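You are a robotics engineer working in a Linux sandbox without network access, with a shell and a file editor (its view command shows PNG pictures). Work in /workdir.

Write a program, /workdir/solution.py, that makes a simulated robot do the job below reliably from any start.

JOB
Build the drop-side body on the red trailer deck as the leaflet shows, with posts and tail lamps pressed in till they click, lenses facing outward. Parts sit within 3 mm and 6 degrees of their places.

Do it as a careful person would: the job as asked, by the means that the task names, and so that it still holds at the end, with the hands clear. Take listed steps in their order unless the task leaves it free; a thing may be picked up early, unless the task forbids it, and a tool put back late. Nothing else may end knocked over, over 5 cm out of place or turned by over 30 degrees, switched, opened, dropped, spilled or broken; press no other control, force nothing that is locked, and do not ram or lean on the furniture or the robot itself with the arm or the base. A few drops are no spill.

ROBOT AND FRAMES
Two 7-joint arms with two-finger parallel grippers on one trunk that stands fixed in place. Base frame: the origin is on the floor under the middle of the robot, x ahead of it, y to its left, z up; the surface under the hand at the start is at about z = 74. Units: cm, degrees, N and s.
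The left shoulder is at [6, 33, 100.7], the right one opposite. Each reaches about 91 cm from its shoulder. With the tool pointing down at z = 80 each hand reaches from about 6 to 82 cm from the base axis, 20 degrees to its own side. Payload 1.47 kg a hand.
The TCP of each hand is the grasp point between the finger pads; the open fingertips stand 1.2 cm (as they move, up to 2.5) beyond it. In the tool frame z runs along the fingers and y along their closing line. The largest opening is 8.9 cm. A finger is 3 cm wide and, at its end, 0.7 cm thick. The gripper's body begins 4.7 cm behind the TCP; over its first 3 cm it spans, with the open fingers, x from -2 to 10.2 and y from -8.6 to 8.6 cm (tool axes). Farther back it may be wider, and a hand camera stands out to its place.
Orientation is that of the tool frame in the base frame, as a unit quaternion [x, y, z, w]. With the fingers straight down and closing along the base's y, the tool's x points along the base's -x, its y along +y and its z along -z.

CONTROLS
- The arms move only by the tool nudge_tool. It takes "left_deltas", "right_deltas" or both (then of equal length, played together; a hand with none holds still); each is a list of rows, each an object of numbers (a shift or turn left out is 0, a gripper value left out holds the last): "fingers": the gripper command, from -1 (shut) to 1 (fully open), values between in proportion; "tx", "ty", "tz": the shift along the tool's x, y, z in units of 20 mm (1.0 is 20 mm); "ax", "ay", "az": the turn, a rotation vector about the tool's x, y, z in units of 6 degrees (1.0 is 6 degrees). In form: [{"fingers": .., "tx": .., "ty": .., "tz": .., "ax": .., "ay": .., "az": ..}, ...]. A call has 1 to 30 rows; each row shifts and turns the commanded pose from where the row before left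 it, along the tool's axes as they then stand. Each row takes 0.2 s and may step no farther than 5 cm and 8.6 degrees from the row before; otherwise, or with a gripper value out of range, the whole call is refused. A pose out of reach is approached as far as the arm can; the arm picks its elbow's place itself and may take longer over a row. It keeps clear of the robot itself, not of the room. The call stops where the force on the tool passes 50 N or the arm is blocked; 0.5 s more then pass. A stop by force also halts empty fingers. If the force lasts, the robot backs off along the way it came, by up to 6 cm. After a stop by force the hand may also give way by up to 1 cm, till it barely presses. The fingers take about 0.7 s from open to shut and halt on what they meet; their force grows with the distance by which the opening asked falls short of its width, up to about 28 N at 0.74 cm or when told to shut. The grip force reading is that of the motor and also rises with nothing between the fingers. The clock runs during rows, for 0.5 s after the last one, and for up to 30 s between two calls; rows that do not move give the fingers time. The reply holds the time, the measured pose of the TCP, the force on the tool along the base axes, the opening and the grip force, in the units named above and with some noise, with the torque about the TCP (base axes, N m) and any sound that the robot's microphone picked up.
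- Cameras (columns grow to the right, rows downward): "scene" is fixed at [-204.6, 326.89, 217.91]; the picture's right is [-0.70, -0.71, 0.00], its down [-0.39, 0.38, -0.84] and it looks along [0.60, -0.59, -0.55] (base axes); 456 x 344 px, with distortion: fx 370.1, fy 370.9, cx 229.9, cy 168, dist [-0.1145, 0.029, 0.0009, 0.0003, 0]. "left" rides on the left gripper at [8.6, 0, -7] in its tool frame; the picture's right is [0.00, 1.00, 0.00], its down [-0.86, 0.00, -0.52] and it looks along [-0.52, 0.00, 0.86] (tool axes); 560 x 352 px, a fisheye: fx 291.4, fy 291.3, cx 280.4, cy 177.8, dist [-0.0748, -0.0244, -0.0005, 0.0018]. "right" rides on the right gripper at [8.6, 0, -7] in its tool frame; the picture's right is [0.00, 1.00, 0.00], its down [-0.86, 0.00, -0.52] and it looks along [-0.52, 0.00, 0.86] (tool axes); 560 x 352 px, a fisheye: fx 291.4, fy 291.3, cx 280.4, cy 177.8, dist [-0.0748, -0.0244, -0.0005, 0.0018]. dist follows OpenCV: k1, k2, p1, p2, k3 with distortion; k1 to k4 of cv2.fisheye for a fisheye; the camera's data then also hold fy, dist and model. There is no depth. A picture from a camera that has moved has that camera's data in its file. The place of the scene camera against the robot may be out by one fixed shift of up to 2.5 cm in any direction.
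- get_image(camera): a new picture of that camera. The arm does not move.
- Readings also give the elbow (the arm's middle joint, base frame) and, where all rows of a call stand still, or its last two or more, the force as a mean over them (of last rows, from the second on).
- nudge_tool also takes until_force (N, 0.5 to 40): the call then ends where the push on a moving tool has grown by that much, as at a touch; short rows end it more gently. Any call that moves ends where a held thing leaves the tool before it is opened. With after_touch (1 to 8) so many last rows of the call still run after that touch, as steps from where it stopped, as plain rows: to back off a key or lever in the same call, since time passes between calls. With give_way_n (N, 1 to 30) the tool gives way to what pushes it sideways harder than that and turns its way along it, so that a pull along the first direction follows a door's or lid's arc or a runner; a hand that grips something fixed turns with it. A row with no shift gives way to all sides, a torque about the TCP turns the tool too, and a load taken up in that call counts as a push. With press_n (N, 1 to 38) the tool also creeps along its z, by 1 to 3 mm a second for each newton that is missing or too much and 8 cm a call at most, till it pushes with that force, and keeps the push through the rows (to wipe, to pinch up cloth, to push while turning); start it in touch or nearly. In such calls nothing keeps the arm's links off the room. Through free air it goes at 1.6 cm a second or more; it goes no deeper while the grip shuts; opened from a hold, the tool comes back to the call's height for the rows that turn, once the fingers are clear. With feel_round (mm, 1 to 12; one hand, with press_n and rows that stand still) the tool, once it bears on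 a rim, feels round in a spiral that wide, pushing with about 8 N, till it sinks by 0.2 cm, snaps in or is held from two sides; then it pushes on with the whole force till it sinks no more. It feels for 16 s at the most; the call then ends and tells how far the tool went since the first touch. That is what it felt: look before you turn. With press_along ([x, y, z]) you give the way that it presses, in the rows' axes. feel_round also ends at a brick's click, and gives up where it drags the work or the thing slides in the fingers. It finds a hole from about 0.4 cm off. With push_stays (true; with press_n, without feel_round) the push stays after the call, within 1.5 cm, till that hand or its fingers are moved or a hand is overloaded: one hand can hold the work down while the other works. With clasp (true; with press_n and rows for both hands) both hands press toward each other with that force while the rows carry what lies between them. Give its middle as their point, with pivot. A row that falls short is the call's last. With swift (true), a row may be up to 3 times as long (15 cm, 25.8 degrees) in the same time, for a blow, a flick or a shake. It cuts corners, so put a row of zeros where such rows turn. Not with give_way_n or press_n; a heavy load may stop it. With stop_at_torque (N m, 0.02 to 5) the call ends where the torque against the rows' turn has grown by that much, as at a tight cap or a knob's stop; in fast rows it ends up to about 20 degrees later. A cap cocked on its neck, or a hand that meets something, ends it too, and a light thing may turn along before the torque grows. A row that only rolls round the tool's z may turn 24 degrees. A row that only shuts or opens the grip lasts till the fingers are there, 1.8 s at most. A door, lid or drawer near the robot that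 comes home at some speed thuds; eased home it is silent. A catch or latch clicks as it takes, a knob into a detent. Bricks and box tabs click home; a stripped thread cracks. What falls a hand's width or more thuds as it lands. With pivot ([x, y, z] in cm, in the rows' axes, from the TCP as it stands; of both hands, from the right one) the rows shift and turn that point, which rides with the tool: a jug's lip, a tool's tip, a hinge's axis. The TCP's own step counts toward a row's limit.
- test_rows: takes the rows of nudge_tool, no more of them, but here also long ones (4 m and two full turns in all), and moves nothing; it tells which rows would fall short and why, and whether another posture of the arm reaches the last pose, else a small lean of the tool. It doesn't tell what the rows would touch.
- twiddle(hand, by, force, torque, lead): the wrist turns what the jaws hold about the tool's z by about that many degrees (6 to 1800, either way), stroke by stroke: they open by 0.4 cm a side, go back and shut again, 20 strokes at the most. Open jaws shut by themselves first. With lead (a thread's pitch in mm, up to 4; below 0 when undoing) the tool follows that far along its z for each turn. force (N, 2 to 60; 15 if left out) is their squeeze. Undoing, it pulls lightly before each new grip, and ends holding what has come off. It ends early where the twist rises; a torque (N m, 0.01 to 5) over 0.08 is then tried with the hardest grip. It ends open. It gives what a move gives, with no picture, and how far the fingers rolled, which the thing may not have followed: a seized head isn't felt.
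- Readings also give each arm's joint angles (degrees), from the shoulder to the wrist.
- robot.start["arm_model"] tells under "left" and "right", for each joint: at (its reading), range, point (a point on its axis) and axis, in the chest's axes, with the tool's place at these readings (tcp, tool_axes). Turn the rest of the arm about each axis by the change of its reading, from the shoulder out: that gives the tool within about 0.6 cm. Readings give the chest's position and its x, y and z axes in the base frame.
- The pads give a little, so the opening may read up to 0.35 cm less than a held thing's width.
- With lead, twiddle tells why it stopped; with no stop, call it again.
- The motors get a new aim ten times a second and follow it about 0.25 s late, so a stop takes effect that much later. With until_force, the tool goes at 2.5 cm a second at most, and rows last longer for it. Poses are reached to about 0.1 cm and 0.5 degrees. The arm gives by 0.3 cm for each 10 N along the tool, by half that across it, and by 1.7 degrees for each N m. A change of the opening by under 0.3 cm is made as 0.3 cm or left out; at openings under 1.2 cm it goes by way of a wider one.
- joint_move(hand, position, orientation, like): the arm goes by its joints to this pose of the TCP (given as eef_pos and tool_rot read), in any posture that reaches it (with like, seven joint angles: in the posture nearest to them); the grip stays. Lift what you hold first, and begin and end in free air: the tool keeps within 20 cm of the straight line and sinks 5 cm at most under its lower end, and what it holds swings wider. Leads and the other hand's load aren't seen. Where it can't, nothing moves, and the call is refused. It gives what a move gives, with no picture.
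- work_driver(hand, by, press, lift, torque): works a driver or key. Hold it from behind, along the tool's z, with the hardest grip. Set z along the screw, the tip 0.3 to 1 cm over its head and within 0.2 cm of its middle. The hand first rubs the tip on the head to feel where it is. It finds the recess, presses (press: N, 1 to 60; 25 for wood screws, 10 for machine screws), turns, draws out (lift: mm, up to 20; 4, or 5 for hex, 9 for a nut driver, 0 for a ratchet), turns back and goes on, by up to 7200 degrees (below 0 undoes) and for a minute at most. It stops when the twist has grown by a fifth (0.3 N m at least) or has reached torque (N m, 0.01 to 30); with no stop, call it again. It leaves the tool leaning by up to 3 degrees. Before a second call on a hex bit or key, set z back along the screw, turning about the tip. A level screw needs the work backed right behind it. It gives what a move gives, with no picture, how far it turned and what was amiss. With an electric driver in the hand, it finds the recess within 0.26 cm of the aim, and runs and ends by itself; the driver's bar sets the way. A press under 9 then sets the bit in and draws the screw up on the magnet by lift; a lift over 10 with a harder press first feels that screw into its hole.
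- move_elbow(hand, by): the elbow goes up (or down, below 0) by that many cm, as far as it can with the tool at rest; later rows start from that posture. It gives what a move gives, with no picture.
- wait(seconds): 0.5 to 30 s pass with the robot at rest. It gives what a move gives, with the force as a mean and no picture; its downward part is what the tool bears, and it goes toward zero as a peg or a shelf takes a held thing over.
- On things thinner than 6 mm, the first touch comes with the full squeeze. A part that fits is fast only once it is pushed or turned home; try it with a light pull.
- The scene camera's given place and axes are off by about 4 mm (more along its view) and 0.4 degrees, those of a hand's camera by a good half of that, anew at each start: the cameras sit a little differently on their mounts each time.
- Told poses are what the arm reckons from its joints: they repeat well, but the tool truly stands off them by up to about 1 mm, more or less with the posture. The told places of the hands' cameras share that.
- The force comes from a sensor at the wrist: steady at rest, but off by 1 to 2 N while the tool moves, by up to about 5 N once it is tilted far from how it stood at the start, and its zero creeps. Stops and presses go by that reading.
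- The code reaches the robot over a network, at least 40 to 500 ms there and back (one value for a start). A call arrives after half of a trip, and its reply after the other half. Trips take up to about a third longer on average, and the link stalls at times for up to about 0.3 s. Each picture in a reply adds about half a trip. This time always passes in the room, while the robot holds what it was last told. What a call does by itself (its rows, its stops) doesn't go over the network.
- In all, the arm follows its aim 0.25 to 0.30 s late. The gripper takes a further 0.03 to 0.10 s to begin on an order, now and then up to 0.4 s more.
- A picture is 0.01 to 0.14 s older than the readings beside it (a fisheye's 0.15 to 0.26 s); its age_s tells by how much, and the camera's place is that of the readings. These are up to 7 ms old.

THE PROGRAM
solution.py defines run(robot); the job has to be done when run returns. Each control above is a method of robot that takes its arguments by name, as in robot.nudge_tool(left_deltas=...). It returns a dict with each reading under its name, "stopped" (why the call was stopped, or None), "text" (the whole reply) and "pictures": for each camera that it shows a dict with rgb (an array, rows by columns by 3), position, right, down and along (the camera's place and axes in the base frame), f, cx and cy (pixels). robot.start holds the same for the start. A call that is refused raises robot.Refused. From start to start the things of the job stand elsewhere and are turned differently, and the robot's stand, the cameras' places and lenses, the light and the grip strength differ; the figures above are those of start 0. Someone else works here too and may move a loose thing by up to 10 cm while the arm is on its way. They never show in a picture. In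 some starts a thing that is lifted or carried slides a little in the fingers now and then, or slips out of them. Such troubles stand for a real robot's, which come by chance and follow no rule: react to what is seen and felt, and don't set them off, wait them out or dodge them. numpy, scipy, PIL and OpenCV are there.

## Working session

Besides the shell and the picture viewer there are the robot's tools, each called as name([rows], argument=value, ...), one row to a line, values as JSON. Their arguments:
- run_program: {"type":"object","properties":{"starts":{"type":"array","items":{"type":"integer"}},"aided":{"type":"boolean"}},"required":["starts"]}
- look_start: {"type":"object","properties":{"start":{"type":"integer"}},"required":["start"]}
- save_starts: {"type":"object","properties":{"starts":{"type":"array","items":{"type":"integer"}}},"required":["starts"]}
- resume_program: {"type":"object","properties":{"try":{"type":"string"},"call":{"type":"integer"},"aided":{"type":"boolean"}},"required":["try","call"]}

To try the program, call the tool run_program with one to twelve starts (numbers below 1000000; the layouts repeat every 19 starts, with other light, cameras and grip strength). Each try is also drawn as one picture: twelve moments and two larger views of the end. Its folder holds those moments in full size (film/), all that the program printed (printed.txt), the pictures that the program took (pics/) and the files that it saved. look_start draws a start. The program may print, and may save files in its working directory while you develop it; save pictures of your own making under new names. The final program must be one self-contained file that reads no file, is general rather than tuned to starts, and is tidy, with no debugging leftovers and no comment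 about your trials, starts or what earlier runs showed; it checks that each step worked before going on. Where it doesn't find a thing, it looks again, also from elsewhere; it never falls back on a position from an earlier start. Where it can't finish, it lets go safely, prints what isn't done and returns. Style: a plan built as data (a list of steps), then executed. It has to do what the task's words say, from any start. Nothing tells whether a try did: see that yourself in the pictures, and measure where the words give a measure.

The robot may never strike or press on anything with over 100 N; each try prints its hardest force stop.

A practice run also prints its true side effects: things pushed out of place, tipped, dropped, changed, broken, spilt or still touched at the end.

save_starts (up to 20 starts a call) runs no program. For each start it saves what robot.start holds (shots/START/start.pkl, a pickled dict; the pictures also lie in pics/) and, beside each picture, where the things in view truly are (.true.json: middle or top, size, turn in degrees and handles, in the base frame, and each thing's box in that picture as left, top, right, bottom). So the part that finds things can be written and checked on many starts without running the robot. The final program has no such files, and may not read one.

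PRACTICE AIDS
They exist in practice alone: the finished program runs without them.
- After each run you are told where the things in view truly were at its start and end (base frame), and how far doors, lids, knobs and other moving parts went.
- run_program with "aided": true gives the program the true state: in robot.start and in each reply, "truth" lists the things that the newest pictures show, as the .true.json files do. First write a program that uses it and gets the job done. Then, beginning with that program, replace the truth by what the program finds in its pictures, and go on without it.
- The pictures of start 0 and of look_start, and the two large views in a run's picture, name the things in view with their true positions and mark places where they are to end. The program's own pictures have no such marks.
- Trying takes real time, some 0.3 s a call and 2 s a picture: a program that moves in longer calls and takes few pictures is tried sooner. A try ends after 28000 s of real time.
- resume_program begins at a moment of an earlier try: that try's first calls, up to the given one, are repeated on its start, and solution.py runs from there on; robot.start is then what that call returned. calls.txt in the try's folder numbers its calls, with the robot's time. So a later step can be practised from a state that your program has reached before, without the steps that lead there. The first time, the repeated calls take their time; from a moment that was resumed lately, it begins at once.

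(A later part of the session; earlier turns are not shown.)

View /workdir/runs/038_start84/film.png

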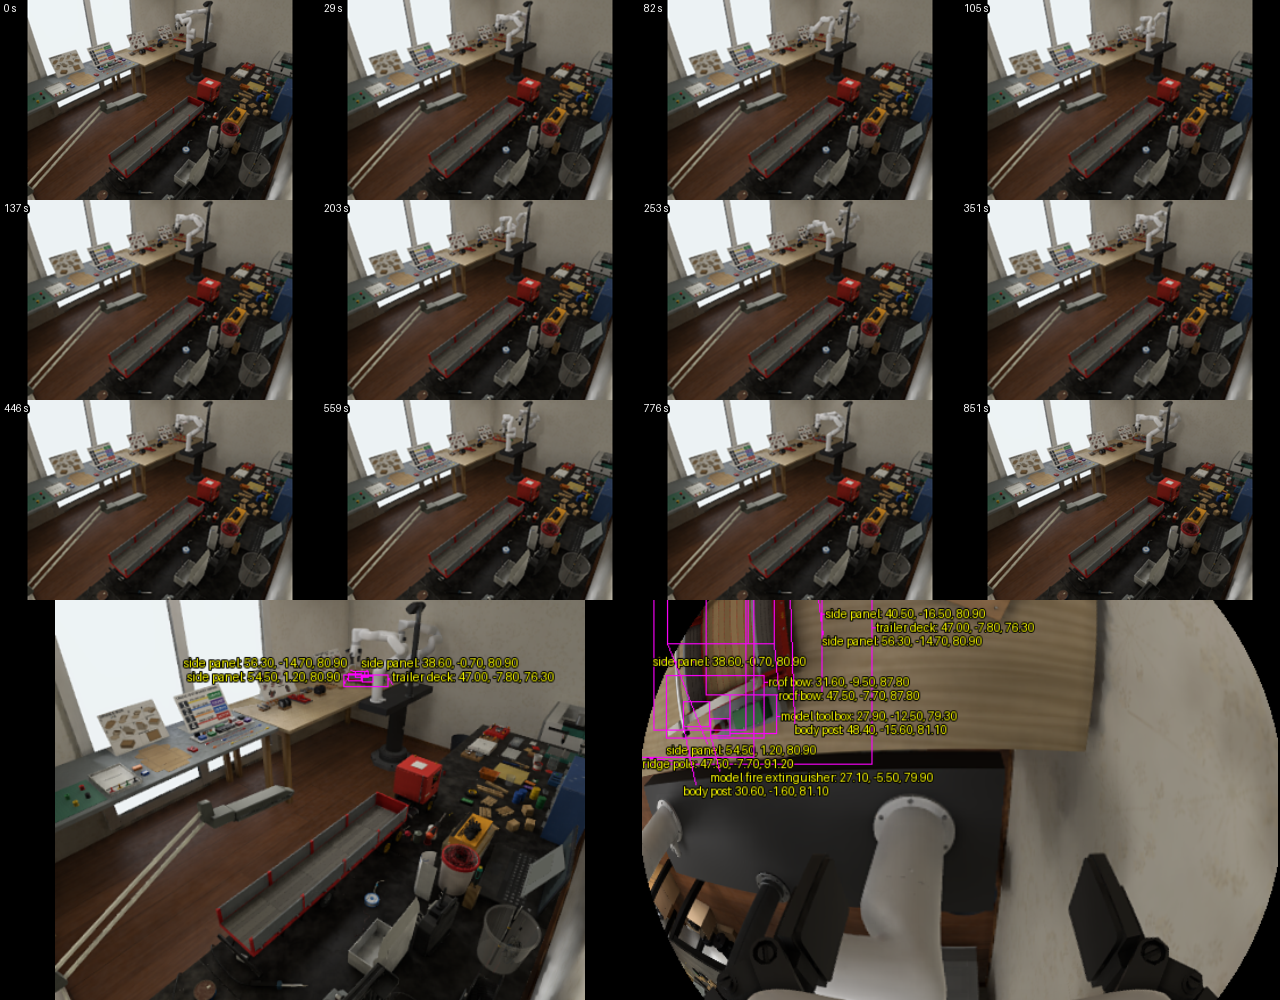

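```bash
cd /workdir; cat src/50_bench.py src/62_travel.py src/65_scout.py
```

```text
# ---------------------------------------------------------------- what is where

@dataclass(eq=False)
class Thing:
    """A thing on the bench.  It rides with its parent, if it has one: a holder, the deck or an arm."""
    kind: Kind
    local: np.ndarray
    parent: object = None
    seat: np.ndarray = None  # where it has been fitted
    socket: tuple = None     # the holder and the pose in it that it last left or was about to take
    lost: bool = False
    refits: int = 0          # how often it had to be fitted anew
    clarity: float = 0.5     # the share of its edges that a view has to show to confirm it

    @property
    def T(self):
        return self.local if self.parent is None else self.parent.T @ self.local

    @property
    def centre(self):
        return carry(self.T, self.kind.shape.centre)

    def put(self, T, parent):
        self.local, self.parent, self.lost = (T if parent is None else inverse(parent.T) @ T), parent, False

    def lose(self):
        """Notes that the thing is no longer where it was."""
        if isinstance(self.parent, Thing):
            self.socket = self.socket or (self.parent, self.local)
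        self.put(self.T, None)
        self.seat, self.lost = None, True


class Bench:
    """All that is known of the table and the things on it.  Until seen, its right end and its back count as taken."""

    def __init__(self, arms):
        self.arms, self.things, self.deck = arms, [], None
        wall = min([-53] + [arm.body.at(arm.T).points[:, 1].min() - 2 for arm in arms])
        self.clutter = [block(ANY, (-30, 120), (-90, wall), (70, 200)), block(ANY, (86, 120), (-70, 130), (70, 102))]

    @property
    def comb(self):
        return next(thing for thing in self.things if thing.kind is COMB)

    def add(self, kind, T):
        thing = Thing(kind, T)
        self.things += [thing] + [Thing(part, local, thing) for part, local in kind.load]
        return thing

    def family(self, thing):
        return [thing] + [other for other in self.things if other.parent is thing]

    def shape_of(self, thing):
        """The shape of a thing together with all that it bears."""
        return Shape.group([(member.kind.shape, inverse(thing.T) @ member.T) for member in self.family(thing)])

    def others(self, without):
        return [thing for thing in self.things if thing not in without and not thing.lost]

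    def solids(self, without=()):
        return Solids.join([TABLE] + [thing.kind.shape.solids.at(thing.T) for thing in self.others(without)])

    def scenery(self, without=()):
        """All that the cameras may see: the known things, the clutter and what lies in front of the table."""
        return Solids.join([self.solids(without), Solids.of(self.clutter + [FOREGROUND])])

    def room(self, without=()):
        """All that a hand has to keep clear of, apart from the other hand."""
        fixed = Solids.join([TABLE, Solids.of(self.clutter)])
        tops = fixed.frames[:, :3, 3] + fixed.halves * UP
        return Body.join([Body(fixed, tops)] + [thing.kind.shape.body.at(thing.T) for thing in self.others(without)])

    def top(self):
        """The height of the highest thing of the kit that stands on the table."""
        standing = [thing for thing in self.others([arm.load for arm in self.arms]) if thing.kind is not LEAFLET]
        return max([TABLE_Z + 10] + [carry(thing.T, thing.kind.shape.body.points)[:, 2].max() for thing in standing])

    def floors(self, point):
        """The heights of the flat tops around a point, on which a part that falls there can come to lie."""
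        boards = [thing.kind.shape.solids.subset([0]).at(thing.T) for thing in self.others(()) if not thing.kind.entry]
        foot = np.array([[point[0], point[1], TABLE_Z]])
        return [TABLE_Z] + [board.frames[0, 2, 3] + board.halves[0, 2] for board in boards
                            if board.frames[0, 2, 2] > 0.99 and board.gaps(foot)[0, 0] < 12]


# ---------------------------------------------------------------- getting about

TRUNK = Shape.of([block(ANY, (-20, 14), 24, (60, 150))], 4.0).body
LEEWAY = 0.5  # how far a travelling hand keeps off things if it can


def straight(A, B):
    """Poses along the straight way from A to B."""
    count = 1 + int(max(distance(A, B) / 1.5, angle_between(A, B) / 10))
    return [between(A, B, (i + 1) / count) for i in range(count)]


def stays_clear(body, room, poses, margin):
    """Whether a body that goes through these poses keeps this margin once it has gained it."""
    return not any(itertools.dropwhile(bool, (body.at(T).touches(room, margin) for T in poses)))


class Pilot:
    """Takes a hand from place to place without touching anything."""

    def __init__(self, bench):
        self.bench = bench

    def room_for(self, arm):
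        other_hand = hand_body(round(arm.partner.opening, 1)).at(arm.partner.T)
        return Body.join([self.bench.room(without=[arm.load]), other_hand])

    @staticmethod
    def aloft(arm, T, height, pull):
        """The pose T, raised till all that the hand bears is at this height, and drawn in to within easy reach."""
        T = moved(T, UP * max(0.0, height - arm.body.at(T).points[:, 2].min()))
        inward = np.array([44 - T[0, 3], 22 * arm.side - T[1, 3], 0])
        poses = [moved(T, unit(inward) * min(by, np.linalg.norm(inward))) for by in pull + np.arange(0, 40, 2)]
        joints, strain = arm.kinematics.solve(poses)
        best = int(np.argmin(np.maximum(strain, 15)))
        return poses[best], joints[best], np.isfinite(strain[best])

    def ways(self, arm, target):
        """Poses over the hand and over its target, with the posture there, between which it can swing freely."""
        room, body = self.room_for(arm), arm.body
        with_trunk = Body.join([room, TRUNK])
        detours = sorted(itertools.product((0, 12), (0, 8, 16, 28), (3, 8, 15)), key=sum)
        for margins, (back, pull, rise) in itertools.product(((LEEWAY, LEEWAY / 2, 0), (0,)), detours):
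            ends = [self.aloft(arm, T @ shift(z=-back), self.bench.top() + rise, pull) for T in (arm.aim, target)]
            (first, here, _), (last, there, reached) = ends
            if abs(here - arm.joints).max() > 60:
                here = arm.joints
            swing = arm.kinematics.forward(np.linspace(here, there, 3 + int(abs(there - here).max() / 8)))[0]
            legs = [arm.aim] + straight(arm.aim, first), [target] + straight(target, last)
            if (reached and not any(body.at(T).touches(with_trunk, 1.5) for T in swing[1:])
                    and all(stays_clear(body, room, leg, margin) for leg in legs for margin in margins)):
                yield first, last, there

    def travel(self, arm, target):
        """Brings the hand to the target, which lies in free air."""
        near = distance(arm.aim, target) < 12 and angle_between(arm.aim, target) < 20
        if not near or any(arm.body.at(T).touches(self.room_for(arm), LEEWAY) for T in straight(arm.aim, target)):
            for first, last, posture in self.ways(arm, target):
                if distance(arm.aim, first) > 0.5:
                    arm.slide(first, pace=2.5)
                if arm.swing(last, posture):
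                    break
            else:
                raise Trouble("there is no clear way for the %s hand" % arm.hand)
        for _ in range(2):
            before = arm.aim
            there = distance(before, target) < 0.05 and angle_between(before, target) < 0.3
            if not there and not arm.slide(target, until_force=7):
                arm.slide(before, pace=2.0)
                raise Trouble("the %s hand met something on its way" % arm.hand)

    def park(self, arm):
        if distance(arm.T, arm.berth) > 1:
            self.travel(arm, arm.berth)


# ---------------------------------------------------------------- looking

FROM_ABOVE = ((0, 31), (90, 25), (-90, 25), (-150, 10))  # bearings from the shoulder's side, and leans
ASLANT = ((0, 5), (80, 10))
RESTING = (0.5, 0.5, 0.03, 0.05, 0.05, 3.0)  # the freedoms of a thing on the table
SINKING = (0.06, 0.02, 0.25, 0.2, 1.5, 0.2)  # and those of a part between the fingers
SEATED = (0.15, 0.15, 0.1, 1.0, 1.0, 1.5)  # those of a fitted part
SLIDING = (0.45, 0.05, 0.45, 0.5, 4.0, 0.5)
SURE, LIKELY, FAINT = 0.3, 0.19, 0.04  # merits of a sighting


def gaze(arm, point, span, bearing, lean):
    """The tool's pose from which its camera looks at the point from so far away."""
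    tool = turn(z=bearing) @ turn(y=lean) @ DOWN
    camera = tool @ arm.mount
    return moved(tool, np.asarray(point) - span * camera[:3, 2] - camera[:3, 3])


def level(T, rests):
    """The pose nearest to T in which the thing lies exactly as in one of these rests."""
    rest = min((rest for rest, _ in rests), key=lambda rest: np.linalg.norm(rest[2] - T[2]))
    return pose((T[0, 3], T[1, 3], rest[2, 3]), (turn(z=heading(T @ inverse(rest))) @ rest)[:3, :3])


def square(centre, half):
    """An area of the table around a point."""
    return centre[:2] + [(-half, -half), (half, half)]


class Scout:
    """Keeps the bench true to what the cameras show."""

    def __init__(self, bench, pilot):
        self.bench, self.pilot, self.clutter = bench, pilot, None

    def glance(self, arm, tool):
        """A view from this pose, in which the hand's load counts as part of the fingers."""
        if arm.partner.load is None:
            self.pilot.park(arm.partner)
        if arm.load is None and arm.opening < WIDE_OPEN - 0.5:
            if hand_body(WIDE_OPEN).at(arm.T).touches(self.pilot.room_for(arm), 1.0):
                self.pilot.travel(arm, tool)
            arm.set_fingers(WIDE_OPEN)
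        self.pilot.travel(arm, tool)
        view = arm.look()
        if arm.load is not None:
            view.fingers = Solids.join([view.fingers, arm.load.kind.shape.solids.at(arm.load.T)])
        return view

    def look_around(self, arm, point, span, angles=FROM_ABOVE):
        """Views of a point from several sides, each from as near as the hand can get."""
        inward = (arm.kinematics.shoulder - point) * (1, 1, 0)
        body, views = Body.join([arm.body, hand_body(WIDE_OPEN)]), []
        for bearing, lean in angles:
            bearing += np.degrees(np.arctan2(inward[1], inward[0]))
            retreats = sorted(itertools.product(range(0, 31, 3), (0, 6, 12), (0, 5, 10, 16)), key=sum)
            tools = [gaze(arm, point + pull * unit(inward) + (0, aside, 0), span + back, bearing, lean)
                     for pull, aside, back in retreats]
            room = self.bench.room(without=[arm.load])
            free = (tool for tool, strain in zip(tools, arm.kinematics.solve(tools)[1])
                    if strain < 15 and not body.at(tool).touches(room, 4.0))
            with suppress(Trouble):
                views += [self.glance(arm, tool) for tool in itertools.islice(free, 1)]
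        return views

    def side_view(self, arm, part, leans=(31, 10)):
        """A view across a long part, which shows both of its ends."""
        inward = arm.kinematics.shoulder - part.centre
        bearing = (heading(part.T) - np.degrees(np.arctan2(inward[1], inward[0]))) % 180 - 90
        for lean in leans:
            for view in self.look_around(arm, part.centre, 25, [(bearing, lean)]):
                return view
        raise Trouble("there is no view of the %s" % part.kind.name)

    def flank_view(self, arm, part):
        """A slanting view of either flank of a long part that the other hand holds."""
        options = sorted(itertools.product((0, 5, 11), (0, -20, 20, -40, 40), (-20, -5, -35), (90, -90)),
                         key=lambda option: option[0] + abs(option[1]) / 5 + abs(option[2] + 20) / 5)
        tools = [gaze(arm, part.centre, 25 + back, heading(part.T) + side + askew, lean)
                 for back, askew, lean, side in options]
        room, body = self.pilot.room_for(arm), hand_body(WIDE_OPEN)
        free = (tool for tool, strain in zip(tools, arm.kinematics.solve(tools)[1])
                if strain < 15 and not body.at(tool).touches(room, 3.0))
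        for tool in itertools.islice(free, 4):
            with suppress(Trouble):
                return self.glance(arm, tool)
        raise Trouble("there is no view of the %s" % part.kind.name)

    def overview(self, span=44):
        """Views that cover the whole work area."""
        views = []
        for arm in self.bench.arms:
            for x, y, lean in ((66, 36, 22), (58, 8, 31)):
                with suppress(Trouble):
                    views.append(self.glance(arm, gaze(arm, (x, y * arm.side, TABLE_Z), span, 180, lean)))
        return views

    def locate(self, sightings, shape, views, area, sure, likely):
        """The best sighting's pose, or None.  Unless it is sure, it gets closer looks, which join the views."""
        doubted = []
        for fit in sightings(views, area) if views else []:
            centre = carry(fit.T, shape.centre)
            if fit.merit > sure:
                return fit.T
            if fit.merit > FAINT and len(doubted) < 3 and all(np.linalg.norm(centre - place) > 5 for place in doubted):
                doubted.append(centre)
                views += self.look_around(self.scout_for(centre), centre, 23, ASLANT)
                closer = sightings(best_views(views, centre, 4), square(centre, 8 + 1.5 * shape.radius))
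                again = verify(shape, fit.T, SEATED, views, self.bench.scenery(), (5, 3, 2))
                fit = max([again.doubted(0.8)] + closer, key=lambda fit: fit.merit)
                if fit.merit > likely:
                    return fit.T
        return None

    def discover(self, kind, views):
        """Adds a thing of this kind to the bench; the list of views grows if it takes more looks."""
        def sightings(views, area):
            return search(ColourMap(views, self.bench.solids(), area), shape, rests, kind.colours)

        shape = Shape.group([(kind.shape, np.eye(4))] + [(part.shape, T) for part, T in kind.load])
        for rests, span in ((kind.lying(TABLE_Z)[:1], 38), (kind.lying(TABLE_Z), 50), (kind.lying(TABLE_Z), None)):
            T = self.locate(sightings, shape, views, WORK_AREA, SURE, LIKELY)
            if T is not None:
                return self.bench.add(kind, level(T, rests))
            views += self.overview(span) if span else []
        raise Impasse("the %s is nowhere to be seen" % kind.name)

    def survey(self, pictures):
        """Finds the deck, calibrates the cameras on it, and then finds everything else."""
        bench = self.bench
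        views = [View(arm.hand, pictures[arm.hand], arm.T, arm.mount, arm.balance) for arm in bench.arms]
        views += self.overview()
        deck = bench.deck = self.discover(DECK, views)
        close = [view for arm in bench.arms[::-1] for view in self.look_around(arm, deck.T[:3, 3], 29)]
        others = Solids.join([TABLE, DECK.shape.solids.subset(slice(3)).at(deck.T)])
        freedom = (0.3, 0.3, 0.03, 0.1, 0.1, 0.5)
        right_way_round = max((deck.T @ side for side in BOTH_SIDES),
                              key=lambda T: verify(LEDGES, T, freedom, views + close, others, (5, 3, 2)).support)
        T, mounts = calibrate(right_way_round, close)
        deck.put(T, None)
        for viewer in views + bench.arms:
            viewer.mount = mounts.get(viewer.hand, viewer.mount)
        views += close
        for kind in (COMB, POST_BLOCK, BOW_RACK, POLE_REST):
            self.discover(kind, views)
        bench.add(LEAFLET, find_leaflet(views, bench.solids()).T)
        bench.clutter = Clutter(views, bench.solids()).pieces()
        for kind in (TOOLBOX, LAMP, LAMP, EXTINGUISHER, LAMP_BLOCK):
            self.discover(kind, views)
        self.clutter = Clutter(views, bench.solids())
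        bench.clutter = self.clutter.pieces()

    def scout_for(self, point):
        """The arm that is to look at a point: the one that is busy anyway, else the nearer one."""
        return min(self.bench.arms, key=lambda arm: (arm.load is None, np.linalg.norm(arm.kinematics.shoulder - point)))

    def find_again(self, thing):
        """Searches for a thing that has been moved or dropped: first nearby, then all over the table."""
        def sightings(views, area):
            return search(ColourMap(views, known, area), shape, rests, kind.colours, tumbled=kind.entry > 0)

        bench, kind, shape = self.bench, thing.kind, self.bench.shape_of(thing)
        known = bench.scenery(without=bench.family(thing) + [arm.load for arm in bench.arms])
        centre = np.r_[thing.centre[:2], TABLE_Z + 2]
        views = self.look_around(self.scout_for(centre), centre, 32, FROM_ABOVE[:3])
        if thing.socket:
            holder, local = thing.socket
            fit = verify(shape, holder.T @ local, (0.3, 0.3, 0.3, 2, 2, 3), views, known, (5, 3, 2))
            taken = any(other.kind is kind and distance(other.T, fit.T) < 1 for other in bench.others([thing]))
            if not taken and fit.merit > LIKELY and fit.good(0.45 if kind is POLE else 0.6):
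                return thing.put(fit.T, holder)
        rests = [rest for height in (bench.floors(centre) if kind.entry else [TABLE_Z]) for rest in kind.lying(height)]
        nearby = square(centre, 16 + shape.radius)
        for area, span, likely in ((nearby, 44, SURE), (WORK_AREA, 36, SURE), (WORK_AREA, None, LIKELY)):
            T = self.locate(sightings, shape, views, area, np.inf if kind.entry else SURE, likely)
            if T is not None:
                if distance(T, thing.T) < 0.5:
                    thing.clarity *= 0.7
                flat = level(T, rests)
                leans = kind.entry and shape.offset(flat, T) > 0.3
                return self.note_place(thing, T if leans else flat, views)
            views += self.overview(span) if span else []
        raise Impasse("the %s is nowhere to be seen" % kind.name)

    def note_place(self, thing, T, views):
        """Puts a thing where it was found, and learns what room it has.  A standing panel is seen from the side."""
        if thing.kind.marks:
            T = max((T, T @ UPSIDE_DOWN), key=lambda T: T[:3, 2] @ thing.T[:3, 2])
        thing.put(T, None)
        for view in views:
            self.clutter.carve(view, self.bench.solids())
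        self.bench.clutter = self.clutter.pieces()
        views = best_views(views, thing.centre, 4)
        if thing.kind.marks and abs(T[2, 1]) < 0.7:
            with suppress(Trouble):
                views.append(self.side_view(self.scout_for(thing.centre), thing, (-15, 0)))
        self.turn_upright(thing, views)

    def turn_upright(self, thing, views):
        """A loose panel's outline does not tell its top from its foot; its markings do."""
        if thing.kind.marks and uprightness(thing.kind, thing.T, [self.sight(view, thing) for view in views]) < -0.02:
            thing.put(thing.T @ UPSIDE_DOWN, thing.parent)

    def sight(self, view, thing):
        """A view with all that it shows besides this thing and what that bears."""
        partner = next(arm for arm in self.bench.arms if arm.hand != view.hand)
        return view, Solids.join([self.bench.solids(without=self.bench.family(thing)), view.fingers, partner.solids])

    def refit(self, view, thing, freedom, pivot, reaches=(6, 3, 2), offset=np.eye(4)):
        """The fit, in one view, of a thing with all that it bears."""
        shape, sight = self.bench.shape_of(thing), self.sight(view, thing)
        fit = fit_shape(shape, thing.T @ pivot @ offset @ inverse(pivot), freedom, [sight], reaches, pivot)
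        if thing.kind is POLE:  # only its caps tell where it lies lengthwise, and its gleaming outline is faint
            along = cap_offset(fit.T, *sight)
            if abs(along) > 0.45:
                fit = fit_shape(shape, fit.T @ shift(along), freedom, [sight], reaches, pivot)
            fit.support *= 1.35
        return fit

    def is_there(self, view, part, fit, support, tint=0.5):
        """Whether the view shows both the edges and the colours of a part where a fit has it."""
        return fit.good(support) and colour_agreement(part.kind.shape, fit.T, [self.sight(view, part)])[0] > tint

    def confirm(self, view, thing, point):
        """Corrects the pose of a thing on the table around a point of it.  If it is gone, calls the move off."""
        fit = self.refit(view, thing, RESTING, inverse(thing.T) @ pose(point), (12, 6, 3, 2))
        if thing.kind.entry and thing.kind is not POLE:
            known = Solids.join([self.bench.solids(without=[thing]), view.fingers])
            rest = shift(*-thing.T[:2, 3]) @ thing.T
            colour_map = ColourMap([view], known, square(point, 5))
            rivals = search(colour_map, thing.kind.shape, [(rest, 360)], thing.kind.colours, 4)
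            rivals = [rival for rival in rivals if rival.support > fit.support + 0.03 and rival.good()]
            fit = max([fit] + rivals, key=lambda fit: fit.support)
        if not fit.good(thing.clarity):
            thing.lose()
            raise Trouble("the %s was not where it had been" % thing.kind.name)
        before = thing.T
        thing.put(thing.kind.twin_near(fit.T, before), thing.parent)
        self.turn_upright(thing, [view])
        if thing.kind.shape.offset(thing.T, before) > 1.0:
            raise Trouble("the %s lies otherwise than it seemed" % thing.kind.name)

    def confirm_part(self, view, part):
        """The same for a part wherever it is: loose, in a holder, on the deck or in the other hand."""
        if part.parent is None:
            return self.confirm(view, part, part.centre)
        if isinstance(part.parent, Thing):
            self.confirm(view, part.parent, part.centre)
        elif not self.refit(view, part, (0.3, 0.15, 0.05, 0.5, 0.5, 2), pose(part.kind.shape.centre)).good(0.5):
            self.refit_load(view, part.parent)
        freedom = (0.02 if part.kind is POLE else 0.3, 0.15, 0.05, 0.5, 0.5, 2)
        fit = self.refit(view, part, freedom, pose(part.kind.shape.centre))
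        if fit.good(0.4):
            part.put(fit.T, part.parent)
        elif isinstance(part.parent, Thing):
            part.lose()
            raise Trouble("the %s was not in its place" % part.kind.name)

    def refit_load(self, view, arm, in_doubt=False):
        """Corrects the pose of a part that has sunk or swung between the fingers; True if it may have moved."""
        def sunk_fits(drops, swings):
            return [self.refit(view, part, SINKING, pinch @ turn(y=slope), offset=shift(z=drop) @ turn(y=swing))
                    for slope in slopes for drop in drops for swing in swings]

        def slip_of(fit):
            return six_of(inverse(part.T @ pinch) @ fit.T @ pinch)

        def worth(fit):
            return fit.support - 0.3 * np.linalg.norm(slip_of(fit)[:3]) - 0.008 * abs(slip_of(fit)[4])

        part, pinch = arm.load, arm.load.kind.pinch(arm.grip)
        slopes = {max(-20, round(np.degrees(np.arctan2(-T[2, 0], -T[2, 2])), -1)) for T in (arm.T, arm.took_at)}
        fits = [fit for fit in sunk_fits((0, 0.35, 0.7, 1.1), [0]) if fit.good(0.4)]
        if not part.kind.is_long and (in_doubt or not any(fit.good(0.62) for fit in fits)):
            swung = sunk_fits((0, 0.7), (-27, -21, -15, -10, -5, 5, 10, 15, 21, 27))
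            fits += [fit for fit in swung if self.is_there(view, part, fit, 0.5 if in_doubt else 0.7)]
        if not fits:
            return True
        slip = slip_of(max(fits, key=worth))
        slid = np.linalg.norm(slip[:3]) > 0.25 or abs(slip[4]) > 2.5
        part.put(part.T @ pinch @ twist(slip if slid else 0.3 * slip) @ inverse(pinch), arm)
        return slid or not any(fit.good(0.5) for fit in fits)

    def confirm_load(self, view, arm, in_doubt=False):
        """Checks how a part sits in the hand.  A long one is seen only edge on: in doubt, the other hand looks."""
        if (self.refit_load(view, arm, in_doubt) or in_doubt) and arm.load.kind.is_long:
            self.confirm_from_side(arm)

    def confirm_from_side(self, arm):
        """Corrects the pose of a held part by a view of the other hand, which the deck ties to this one's."""
        part, deck = arm.load, self.bench.deck
        with suppress(Trouble):
            view = self.flank_view(arm.partner, part)
            seen = self.refit(view, deck, (0.3, 0.3, 0.2, 0.2, 0.2, 1), inverse(deck.T) @ pose(part.centre))
            if seen.good(0.45, 60):
                view.tool = deck.T @ inverse(seen.T) @ view.tool
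            fit = self.refit(view, part, SLIDING, arm.grip.tool, (12, 8, 5, 3, 2))
            if not fit.good(0.6):
                swung = [self.refit(view, part, SLIDING, arm.grip.tool, (9, 5, 3, 2), shift(x, 0, z) @ turn(y=swing))
                         for x, z in ((0, 0), (-0.8, 0.6), (0.8, 0.6)) for swing in range(-35, 36, 7)]
                better = [other for other in swung if self.is_there(view, part, other, fit.support + 0.05)]
                fit = max([fit] + better, key=lambda fit: fit.support)
            if self.is_there(view, part, fit, 0.45):
                part.put(fit.T, arm)
        self.pilot.park(arm.partner)
        if part.lost:
            raise Trouble("the %s slipped out of the fingers" % part.kind.name)

    def misfit(self, view, part):
        """How far a part is off the pose that it should have, in cm and degrees.  Corrects that pose."""
        self.confirm(view, part.parent or part, part.centre)
        should, pivot = part.T, pose(part.kind.shape.centre)
        if part.kind is POLE:
            fit = self.refit(view, part, (0.8, 0.3, 0.1, 1.5, 1.5, 2), pivot, (10, 6, 3, 2))
        else:
            fit = self.refit(view, part, (0.1, 0.25, 0.2, 1.5, 1.5, 2), pivot)
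        if not self.is_there(view, part, fit, 0.35):
            part.lose()
            raise Trouble("the %s is not in its place" % part.kind.name)
        part.put(fit.T, part.parent)
        off = (inverse(should @ pivot) @ fit.T @ pivot)[:3, 3]
        return np.linalg.norm(off * (1, 0.3, 0.3) if part.kind is POLE else off), angle_between(fit.T, should)

    def sightings_on_seat(self, part, views):
        """Fits of a part on its seat, view by view: first in the given views, then in new ones, which join them."""
        def closer_views():
            for angles in FROM_ABOVE:
                for view in self.look_around(self.scout_for(part.centre), part.centre, 27, [angles]):
                    self.confirm(view, self.bench.deck, part.centre)
                    views.append(view)
                    yield view

        for view in itertools.chain(best_views(views, part.centre, 3), closer_views()):
            yield view, self.refit(view, part, SEATED, pose(part.kind.shape.centre), (4, 3, 2))

    def inspect(self):
        """Looks the trailer over.  A part that is not clicked in counts as lost if no view shows it on its seat."""
        views = []
        for part in [thing for thing in self.bench.things if thing.seat is not None and not thing.kind.clicks]:
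            in_sight = False
            for view, fit in self.sightings_on_seat(part, views):
                in_sight |= fit.good(0.0)
                if self.is_there(view, part, fit, 0.5, 0.25):
                    break
            else:
                if in_sight:
                    print("The %s has come loose." % part.kind.name)
                    part.lose()
```

run_program(starts=[87,88,89,90,91,92,93,94])

```text
start 87: the program ran to its end; ended at 2178 s after 801 calls; force stops 0; side effects: none; picture: runs/039_start87/film.png
truly, at the start (base frame, cm): trailer deck middle [58.7, -1.0, 76.3], turned -80.0 degrees; side panel middle [70.1, 37.6, 77.1], turned -110.0 degrees; side panel middle [73.2, 36.4, 77.1], turned -110.0 degrees; side panel middle [76.3, 35.3, 77.1], turned -110.0 degrees; side panel middle [79.4, 34.1, 77.1], turned -110.0 degrees; striped tailgate middle [82.5, 33.0, 77.1], turned -110.0 degrees; headboard middle [85.6, 31.9, 78.2], turned -110.0 degrees; roof bow middle [45.9, -35.2, 79.0], turned -97.0 degrees; roof bow middle [49.9, -35.7, 79.0], turned -97.0 degrees; roof bow middle [53.8, -36.1, 79.0], turned -97.0 degrees; ridge pole middle [75.3, -4.8, 77.4], turned -88.0 degrees; model toolbox middle [55.1, 48.7, 75.5], turned 128.0 degrees; model fire extinguisher middle [33.7, 22.6, 76.1], turned -175.0 degrees; body post middle [68.3, -35.3, 78.5], turned -83.0 degrees; body post middle [73.1, -34.7, 78.5], turned -83.0 degrees; body post middle [68.9, -40.0, 78.5], turned -83.0 degrees
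truly, at the end (base frame, cm): trailer deck middle [58.6, -1.0, 76.3], turned -80.0 degrees; side panel middle [49.4, 5.0, 80.9], turned 100.0 degrees; side panel middle [65.2, 7.8, 80.9], turned -80.0 degrees; side panel middle [52.2, -10.7, 80.9], turned 100.0 degrees; side panel middle [68.0, -7.9, 80.9], turned 100.0 degrees; striped tailgate middle [61.6, -17.2, 80.9], turned -170.0 degrees; headboard middle [55.9, 14.2, 82.0], turned -170.0 degrees; roof bow middle [58.8, -1.5, 87.8], turned 10.0 degrees; roof bow middle [56.0, 16.5, 85.2], turned 22.0 degrees; roof bow middle [61.5, -17.3, 87.8], turned -170.0 degrees; ridge pole middle [58.7, -1.3, 91.2], turned -80.0 degrees; model toolbox middle [52.8, 17.8, 79.3], turned 100.0 degrees; model fire extinguisher middle [59.7, 19.0, 79.9], turned -171.0 degrees; body post middle [48.0, 12.9, 81.1], turned -170.0 degrees; body post middle [50.9, -2.9, 81.1], turned -80.0 degrees; body post middle [66.6, 0.0, 81.1], turned 100.0 degrees
Trying again: the fire extinguisher slipped out of the fingers
Trying again: the toolbox had to be pulled into the open
Trying again: the roof bow slipped out of the fingers
The roof bow has come loose.
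The roof bow has come loose.
The roof bow has come loose.
Trying again: the roof bow had to be pulled into the open
Trying again: the roof bow was not where it had been
Stopped: no hand can bring a roof bow to its place.
Not done: 1 x roof bow.

start 88: the program ran to its end; ended at 1034 s after 477 calls; force stops 0; side effects: none; picture: runs/039_start88/film.png
truly, at the start (base frame, cm): trailer deck middle [44.7, -7.3, 76.3], turned 32.0 degrees; side panel middle [63.9, 29.8, 77.1], turned -97.0 degrees; side panel middle [67.2, 29.4, 77.1], turned -97.0 degrees; side panel middle [70.4, 29.0, 77.1], turned -97.0 degrees; side panel middle [73.7, 28.6, 77.1], turned -97.0 degrees; striped tailgate middle [77.0, 28.2, 77.1], turned -97.0 degrees; headboard middle [80.3, 27.8, 78.2], turned -97.0 degrees; roof bow middle [49.8, -41.0, 79.0], turned -108.0 degrees; roof bow middle [53.6, -42.2, 79.0], turned -108.0 degrees; roof bow middle [57.4, -43.4, 79.0], turned -108.0 degrees; ridge pole middle [74.8, -6.9, 77.4], turned -97.0 degrees; model toolbox middle [54.1, 44.5, 75.5], turned -169.0 degrees; model fire extinguisher middle [88.3, 27.4, 76.1], turned -99.0 degrees; body post middle [68.6, -30.9, 78.5], turned -92.0 degrees; body post middle [73.4, -31.0, 78.5], turned -92.0 degrees; body post middle [68.5, -35.7, 78.5], turned -92.0 degrees
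truly, at the end (base frame, cm): trailer deck middle [44.7, -7.3, 76.3], turned 32.0 degrees; side panel middle [42.6, -18.0, 80.9], turned -148.0 degrees; side panel middle [34.1, -4.4, 80.9], turned -148.0 degrees; side panel middle [56.2, -9.6, 80.9], turned -148.0 degrees; side panel middle [47.7, 4.0, 80.9], turned -148.0 degrees; striped tailgate middle [58.7, 1.5, 80.9], turned 121.0 degrees; headboard middle [31.6, -15.5, 82.0], turned 122.0 degrees; roof bow middle [45.1, -7.0, 87.8], turned -58.0 degrees; roof bow middle [58.7, 1.4, 87.8], turned 122.0 degrees; roof bow middle [31.5, -15.5, 87.8], turned 122.0 degrees; ridge pole middle [45.0, -7.1, 91.2], turned -148.0 degrees; model toolbox middle [29.5, -19.7, 79.3], turned -148.0 degrees; model fire extinguisher middle [25.8, -13.8, 79.9], turned 83.0 degrees; body post middle [62.9, -5.4, 81.1], turned 122.0 degrees; body post middle [35.7, -22.3, 81.1], turned -58.0 degrees; body post middle [40.9, -0.2, 81.1], turned 122.0 degrees
Trying again: the ridge pole does not sit right

start 89: the program ran to its end; ended at 945 s after 429 calls; force stops 0; side effects: none; picture: runs/039_start89/film.png
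truly, at the start (base frame, cm): trailer deck middle [56.9, -1.0, 76.3], turned -79.0 degrees; side panel middle [61.2, 32.8, 77.1], turned -90.0 degrees; side panel middle [64.5, 32.8, 77.1], turned -90.0 degrees; side panel middle [67.8, 32.8, 77.1], turned -90.0 degrees; side panel middle [71.1, 32.8, 77.1], turned -90.0 degrees; striped tailgate middle [74.4, 32.8, 77.1], turned -90.0 degrees; headboard middle [77.7, 32.8, 78.2], turned -90.0 degrees; roof bow middle [48.7, -39.5, 79.0], turned -59.0 degrees; roof bow middle [52.2, -37.4, 79.0], turned -59.0 degrees; roof bow middle [55.6, -35.4, 79.0], turned -59.0 degrees; ridge pole middle [75.9, 4.2, 77.4], turned -92.0 degrees; model toolbox middle [54.0, 42.9, 75.5], turned 97.0 degrees; model fire extinguisher middle [85.8, 24.9, 76.1], turned 14.0 degrees; body post middle [68.9, -30.0, 78.5], turned -106.0 degrees; body post middle [73.6, -31.4, 78.5], turned -106.0 degrees; body post middle [67.6, -34.6, 78.5], turned -106.0 degrees
truly, at the end (base frame, cm): trailer deck middle [56.9, -1.0, 76.3], turned -79.0 degrees; side panel middle [47.6, 4.8, 80.9], turned -79.0 degrees; side panel middle [63.2, 8.0, 80.9], turned 101.0 degrees; side panel middle [50.8, -11.0, 80.9], turned -79.0 degrees; side panel middle [66.3, -7.7, 80.9], turned 101.0 degrees; striped tailgate middle [60.2, -17.2, 80.9], turned 11.0 degrees; headboard middle [53.9, 14.2, 82.0], turned 11.0 degrees; roof bow middle [56.9, -1.5, 87.8], turned 11.0 degrees; roof bow middle [60.1, -17.3, 87.8], turned -169.0 degrees; roof bow middle [53.8, 14.2, 87.8], turned -169.0 degrees; ridge pole middle [56.9, -1.6, 91.2], turned 101.0 degrees; model toolbox middle [50.7, 17.7, 79.3], turned 101.0 degrees; model fire extinguisher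 middle [57.5, 19.0, 79.9], turned -64.0 degrees; body post middle [64.8, 0.1, 81.1], turned 11.0 degrees; body post middle [61.7, 15.8, 81.1], turned -169.0 degrees; body post middle [49.1, -3.1, 81.1], turned 101.0 degrees

start 90: the program ran to its end; ended at 1056 s after 505 calls; force stops 0; side effects: none; picture: runs/039_start90/film.png
truly, at the start (base frame, cm): trailer deck middle [62.0, 0.7, 76.3], turned -90.0 degrees; side panel middle [63.8, 33.9, 77.1], turned -99.0 degrees; side panel middle [67.1, 33.4, 77.1], turned -99.0 degrees; side panel middle [70.4, 32.9, 77.1], turned -99.0 degrees; side panel middle [73.6, 32.4, 77.1], turned -99.0 degrees; striped tailgate middle [76.9, 31.9, 77.1], turned -99.0 degrees; headboard middle [80.2, 31.4, 78.2], turned -99.0 degrees; roof bow middle [49.7, -32.4, 79.0], turned -91.0 degrees; roof bow middle [53.7, -32.5, 79.0], turned -91.0 degrees; roof bow middle [57.7, -32.6, 79.0], turned -91.0 degrees; ridge pole middle [77.9, -4.4, 77.4], turned -86.0 degrees; model toolbox middle [40.1, 21.7, 75.5], turned 58.0 degrees; model fire extinguisher middle [71.0, 45.6, 76.1], turned 64.0 degrees; body post middle [71.7, -27.0, 78.5], turned -115.0 degrees; body post middle [76.0, -29.1, 78.5], turned -115.0 degrees; body post middle [69.6, -31.3, 78.5], turned -115.0 degrees
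truly, at the end (base frame, cm): trailer deck middle [61.9, 0.7, 76.3], turned -90.0 degrees; side panel middle [53.9, 8.2, 80.9], turned -90.0 degrees; side panel middle [53.9, -7.9, 80.9], turned 90.0 degrees; side panel middle [69.9, 8.2, 80.9], turned -90.0 degrees; side panel middle [69.9, -7.9, 80.9], turned 90.0 degrees; striped tailgate middle [61.9, -15.8, 80.9], turned 180.0 degrees; headboard middle [62.0, 16.2, 82.0], turned 0.0 degrees; roof bow middle [61.9, 0.2, 87.8], turned 0.0 degrees; roof bow middle [61.9, -15.8, 87.8], turned 0.0 degrees; roof bow middle [62.0, 16.2, 87.8], turned 0.0 degrees; ridge pole middle [62.0, 0.2, 91.2], turned -90.0 degrees; model toolbox middle [59.5, 20.2, 79.3], turned 90.0 degrees; model fire extinguisher middle [66.5, 20.1, 79.9], turned -86.0 degrees; body post middle [69.9, -15.8, 81.1], turned -90.0 degrees; body post middle [70.0, 16.2, 81.1], turned -90.0 degrees; body post middle [53.9, -15.8, 81.1], turned -90.0 degrees
Trying again: the fingers missed the tail lamp
Trying again: the tail lamp was not where it had been
Trying again: the pole rest was not where it had been

start 91: the program ran to its end; ended at 1089 s after 436 calls; force stops 0; side effects: none; picture: runs/039_start91/film.png
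truly, at the start (base frame, cm): trailer deck middle [48.5, -2.6, 76.3], turned 26.0 degrees; side panel middle [62.4, 29.7, 77.1], turned -107.0 degrees; side panel middle [65.6, 28.8, 77.1], turned -107.0 degrees; side panel middle [68.7, 27.9, 77.1], turned -107.0 degrees; side panel middle [71.9, 26.9, 77.1], turned -107.0 degrees; striped tailgate middle [75.0, 26.0, 77.1], turned -107.0 degrees; headboard middle [78.2, 25.0, 78.2], turned -107.0 degrees; roof bow middle [50.5, -38.7, 79.0], turned -57.0 degrees; roof bow middle [53.9, -36.6, 79.0], turned -57.0 degrees; roof bow middle [57.2, -34.4, 79.0], turned -57.0 degrees; ridge pole middle [75.8, -12.9, 77.4], turned -90.0 degrees; model toolbox middle [44.1, 26.8, 75.5], turned -85.0 degrees; model fire extinguisher middle [49.0, 22.9, 76.1], turned 91.0 degrees; body post middle [73.1, -37.8, 78.5], turned -92.0 degrees; body post middle [77.9, -37.9, 78.5], turned -92.0 degrees; body post middle [72.9, -42.6, 78.5], turned -92.0 degrees
truly, at the end (base frame, cm): trailer deck middle [48.5, -2.6, 76.3], turned 26.0 degrees; side panel middle [45.2, -13.0, 80.9], turned -154.0 degrees; side panel middle [38.2, 1.4, 80.9], turned -154.0 degrees; side panel middle [59.7, -6.0, 80.9], turned -154.0 degrees; side panel middle [52.7, 8.4, 80.9], turned -154.0 degrees; striped tailgate middle [63.3, 4.7, 80.9], turned 116.0 degrees; headboard middle [34.6, -9.3, 82.0], turned 116.0 degrees; roof bow middle [34.6, -9.3, 87.8], turned -64.0 degrees; roof bow middle [49.0, -2.3, 87.8], turned 116.0 degrees; roof bow middle [63.4, 4.7, 87.8], turned -64.0 degrees; ridge pole middle [49.0, -2.3, 91.2], turned -154.0 degrees; model toolbox middle [32.1, -13.2, 79.3], turned 26.0 degrees; model fire extinguisher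 middle [29.0, -7.0, 79.9], turned -93.0 degrees; body post middle [52.5, -9.5, 81.1], turned -154.0 degrees; body post middle [59.9, 11.8, 81.1], turned -64.0 degrees; body post middle [31.1, -2.1, 81.1], turned -64.0 degrees
Trying again: the tail lamp had to be pulled into the open

start 92: the program ran to its end; ended at 1140 s after 448 calls; force stops 0; side effects: none; picture: runs/039_start92/film.png
truly, at the start (base frame, cm): trailer deck middle [47.7, -7.0, 76.3], turned 43.0 degrees; side panel middle [61.3, 28.0, 77.1], turned -93.0 degrees; side panel middle [64.6, 27.9, 77.1], turned -93.0 degrees; side panel middle [67.9, 27.7, 77.1], turned -93.0 degrees; side panel middle [71.2, 27.5, 77.1], turned -93.0 degrees; striped tailgate middle [74.5, 27.3, 77.1], turned -93.0 degrees; headboard middle [77.7, 27.2, 78.2], turned -93.0 degrees; roof bow middle [46.1, -41.0, 79.0], turned -106.0 degrees; roof bow middle [50.0, -42.0, 79.0], turned -106.0 degrees; roof bow middle [53.8, -43.1, 79.0], turned -106.0 degrees; ridge pole middle [75.9, -11.7, 77.4], turned -93.0 degrees; model toolbox middle [52.2, 43.8, 75.5], turned 90.0 degrees; model fire extinguisher middle [74.1, 41.4, 76.1], turned -172.0 degrees; body post middle [66.9, -42.2, 78.5], turned -88.0 degrees; body post middle [67.0, -47.0, 78.5], turned -88.0 degrees; body post middle [71.8, -46.8, 78.5], turned -88.0 degrees
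truly, at the end (base frame, cm): trailer deck middle [47.7, -7.0, 76.3], turned 43.0 degrees; side panel middle [47.6, -17.9, 80.9], turned 43.0 degrees; side panel middle [36.6, -6.1, 80.9], turned 43.0 degrees; side panel middle [59.3, -7.1, 80.9], turned 43.0 degrees; side panel middle [48.5, 4.7, 80.9], turned 43.0 degrees; headboard middle [36.3, -17.4, 82.0], turned 133.0 degrees; roof bow middle [36.3, -17.5, 87.8], turned 133.0 degrees; roof bow middle [48.1, -6.7, 87.8], turned -47.0 degrees; roof bow middle [59.9, 4.2, 87.8], turned -47.0 degrees; ridge pole middle [48.1, -6.8, 91.2], turned -137.0 degrees; model toolbox middle [35.0, -21.9, 79.3], turned 43.0 degrees; model fire extinguisher middle [30.2, -16.8, 79.9], turned 171.0 degrees; body post middle [41.7, -23.3, 81.1], turned -46.0 degrees; body post middle [53.4, -12.5, 81.1], turned -47.0 degrees; body post middle [42.6, -0.7, 81.1], turned -47.0 degrees; body post middle [30.8, -11.6, 81.1], turned -47.0 degrees

start 93: the program ran to its end; ended at 1004 s after 461 calls; force stops 0; side effects: none; picture: runs/039_start93/film.png
truly, at the start (base frame, cm): trailer deck middle [45.5, -23.6, 76.3], turned 177.0 degrees; side panel middle [63.3, 19.4, 77.1], turned -83.0 degrees; side panel middle [66.6, 19.8, 77.1], turned -83.0 degrees; side panel middle [69.9, 20.2, 77.1], turned -83.0 degrees; side panel middle [73.2, 20.6, 77.1], turned -83.0 degrees; striped tailgate middle [76.4, 21.0, 77.1], turned -83.0 degrees; headboard middle [79.7, 21.4, 78.2], turned -83.0 degrees; roof bow middle [52.7, -49.9, 79.0], turned -74.0 degrees; roof bow middle [56.5, -48.8, 79.0], turned -74.0 degrees; roof bow middle [60.3, -47.7, 79.0], turned -74.0 degrees; ridge pole middle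 [71.7, -16.8, 77.4], turned -94.0 degrees; model toolbox middle [38.3, -9.6, 75.5], turned 89.0 degrees; model fire extinguisher middle [40.1, 8.8, 76.1], turned -86.0 degrees; body post middle [71.7, -41.6, 78.5], turned -75.0 degrees; body post middle [76.3, -40.3, 78.5], turned -75.0 degrees; body post middle [72.9, -46.2, 78.5], turned -75.0 degrees
truly, at the end (base frame, cm): trailer deck middle [45.5, -23.7, 76.3], turned 177.0 degrees; side panel middle [37.4, -15.3, 80.9], turned -3.0 degrees; side panel middle [53.5, -16.1, 80.9], turned -3.0 degrees; side panel middle [52.6, -32.0, 80.9], turned -3.0 degrees; side panel middle [36.6, -31.1, 80.9], turned -3.0 degrees; striped tailgate middle [29.0, -22.7, 80.9], turned -93.0 degrees; headboard middle [61.0, -24.5, 82.0], turned -93.0 degrees; roof bow middle [60.9, -24.5, 87.8], turned 87.0 degrees; roof bow middle [44.9, -23.6, 87.8], turned -93.0 degrees; roof bow middle [29.0, -22.7, 87.8], turned -93.0 degrees; ridge pole middle [45.0, -23.5, 91.2], turned 177.0 degrees; model toolbox middle [65.0, -22.2, 79.3], turned 177.0 degrees; body post middle [61.4, -16.5, 81.1], turned -3.0 degrees; body post middle [44.6, -31.6, 81.1], turned -94.0 degrees; body post middle [60.5, -32.5, 81.1], turned -3.0 degrees; body post middle [29.5, -14.8, 81.1], turned 177.0 degrees
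Trying again: the fingers missed the tail lamp
Trying again: the tail lamp was not where it had been

start 94: the program ran to its end; ended at 1198 s after 477 calls; force stops 0; side effects: none; picture: runs/039_start94/film.png
truly, at the start (base frame, cm): trailer deck middle [54.0, -14.5, 76.3], turned -15.0 degrees; side panel middle [66.8, 26.0, 77.1], turned -87.0 degrees; side panel middle [70.0, 26.2, 77.1], turned -87.0 degrees; side panel middle [73.3, 26.4, 77.1], turned -87.0 degrees; side panel middle [76.6, 26.6, 77.1], turned -87.0 degrees; striped tailgate middle [79.9, 26.8, 77.1], turned -87.0 degrees; headboard middle [83.2, 27.0, 78.2], turned -87.0 degrees; roof bow middle [52.4, -40.4, 79.0], turned -97.0 degrees; roof bow middle [56.4, -40.9, 79.0], turned -97.0 degrees; roof bow middle [60.3, -41.4, 79.0], turned -97.0 degrees; ridge pole middle [81.6, -12.4, 77.4], turned -88.0 degrees; model toolbox middle [39.6, 31.8, 75.5], turned 179.0 degrees; model fire extinguisher middle [55.7, 36.9, 76.1], turned -148.0 degrees; body post middle [73.3, -39.6, 78.5], turned -101.0 degrees; body post middle [78.0, -40.5, 78.5], turned -101.0 degrees; body post middle [72.4, -44.4, 78.5], turned -101.0 degrees
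truly, at the end (base frame, cm): trailer deck middle [54.0, -14.6, 76.3], turned -15.0 degrees; side panel middle [44.6, -20.4, 80.9], turned 165.0 degrees; side panel middle [48.8, -4.9, 80.9], turned 165.0 degrees; side panel middle [64.2, -9.1, 80.9], turned -15.0 degrees; side panel middle [60.1, -24.5, 80.9], turned -15.0 degrees; striped tailgate middle [69.9, -18.9, 80.9], turned -105.0 degrees; headboard middle [39.0, -10.6, 82.0], turned 75.0 degrees; roof bow middle [39.1, -10.6, 87.8], turned -105.0 degrees; roof bow middle [54.5, -14.7, 87.8], turned 75.0 degrees; roof bow middle [69.9, -18.8, 87.8], turned 75.0 degrees; ridge pole middle [54.5, -14.6, 91.2], turned 165.0 degrees; model toolbox middle [34.5, -12.0, 79.3], turned 165.0 degrees; model fire extinguisher middle [36.4, -5.1, 79.9], turned 168.0 degrees; body post middle [56.5, -7.0, 81.1], turned 165.0 degrees; body post middle [36.9, -18.3, 81.1], turned 165.0 degrees; body post middle [52.4, -22.4, 81.1], turned 165.0 degrees
```

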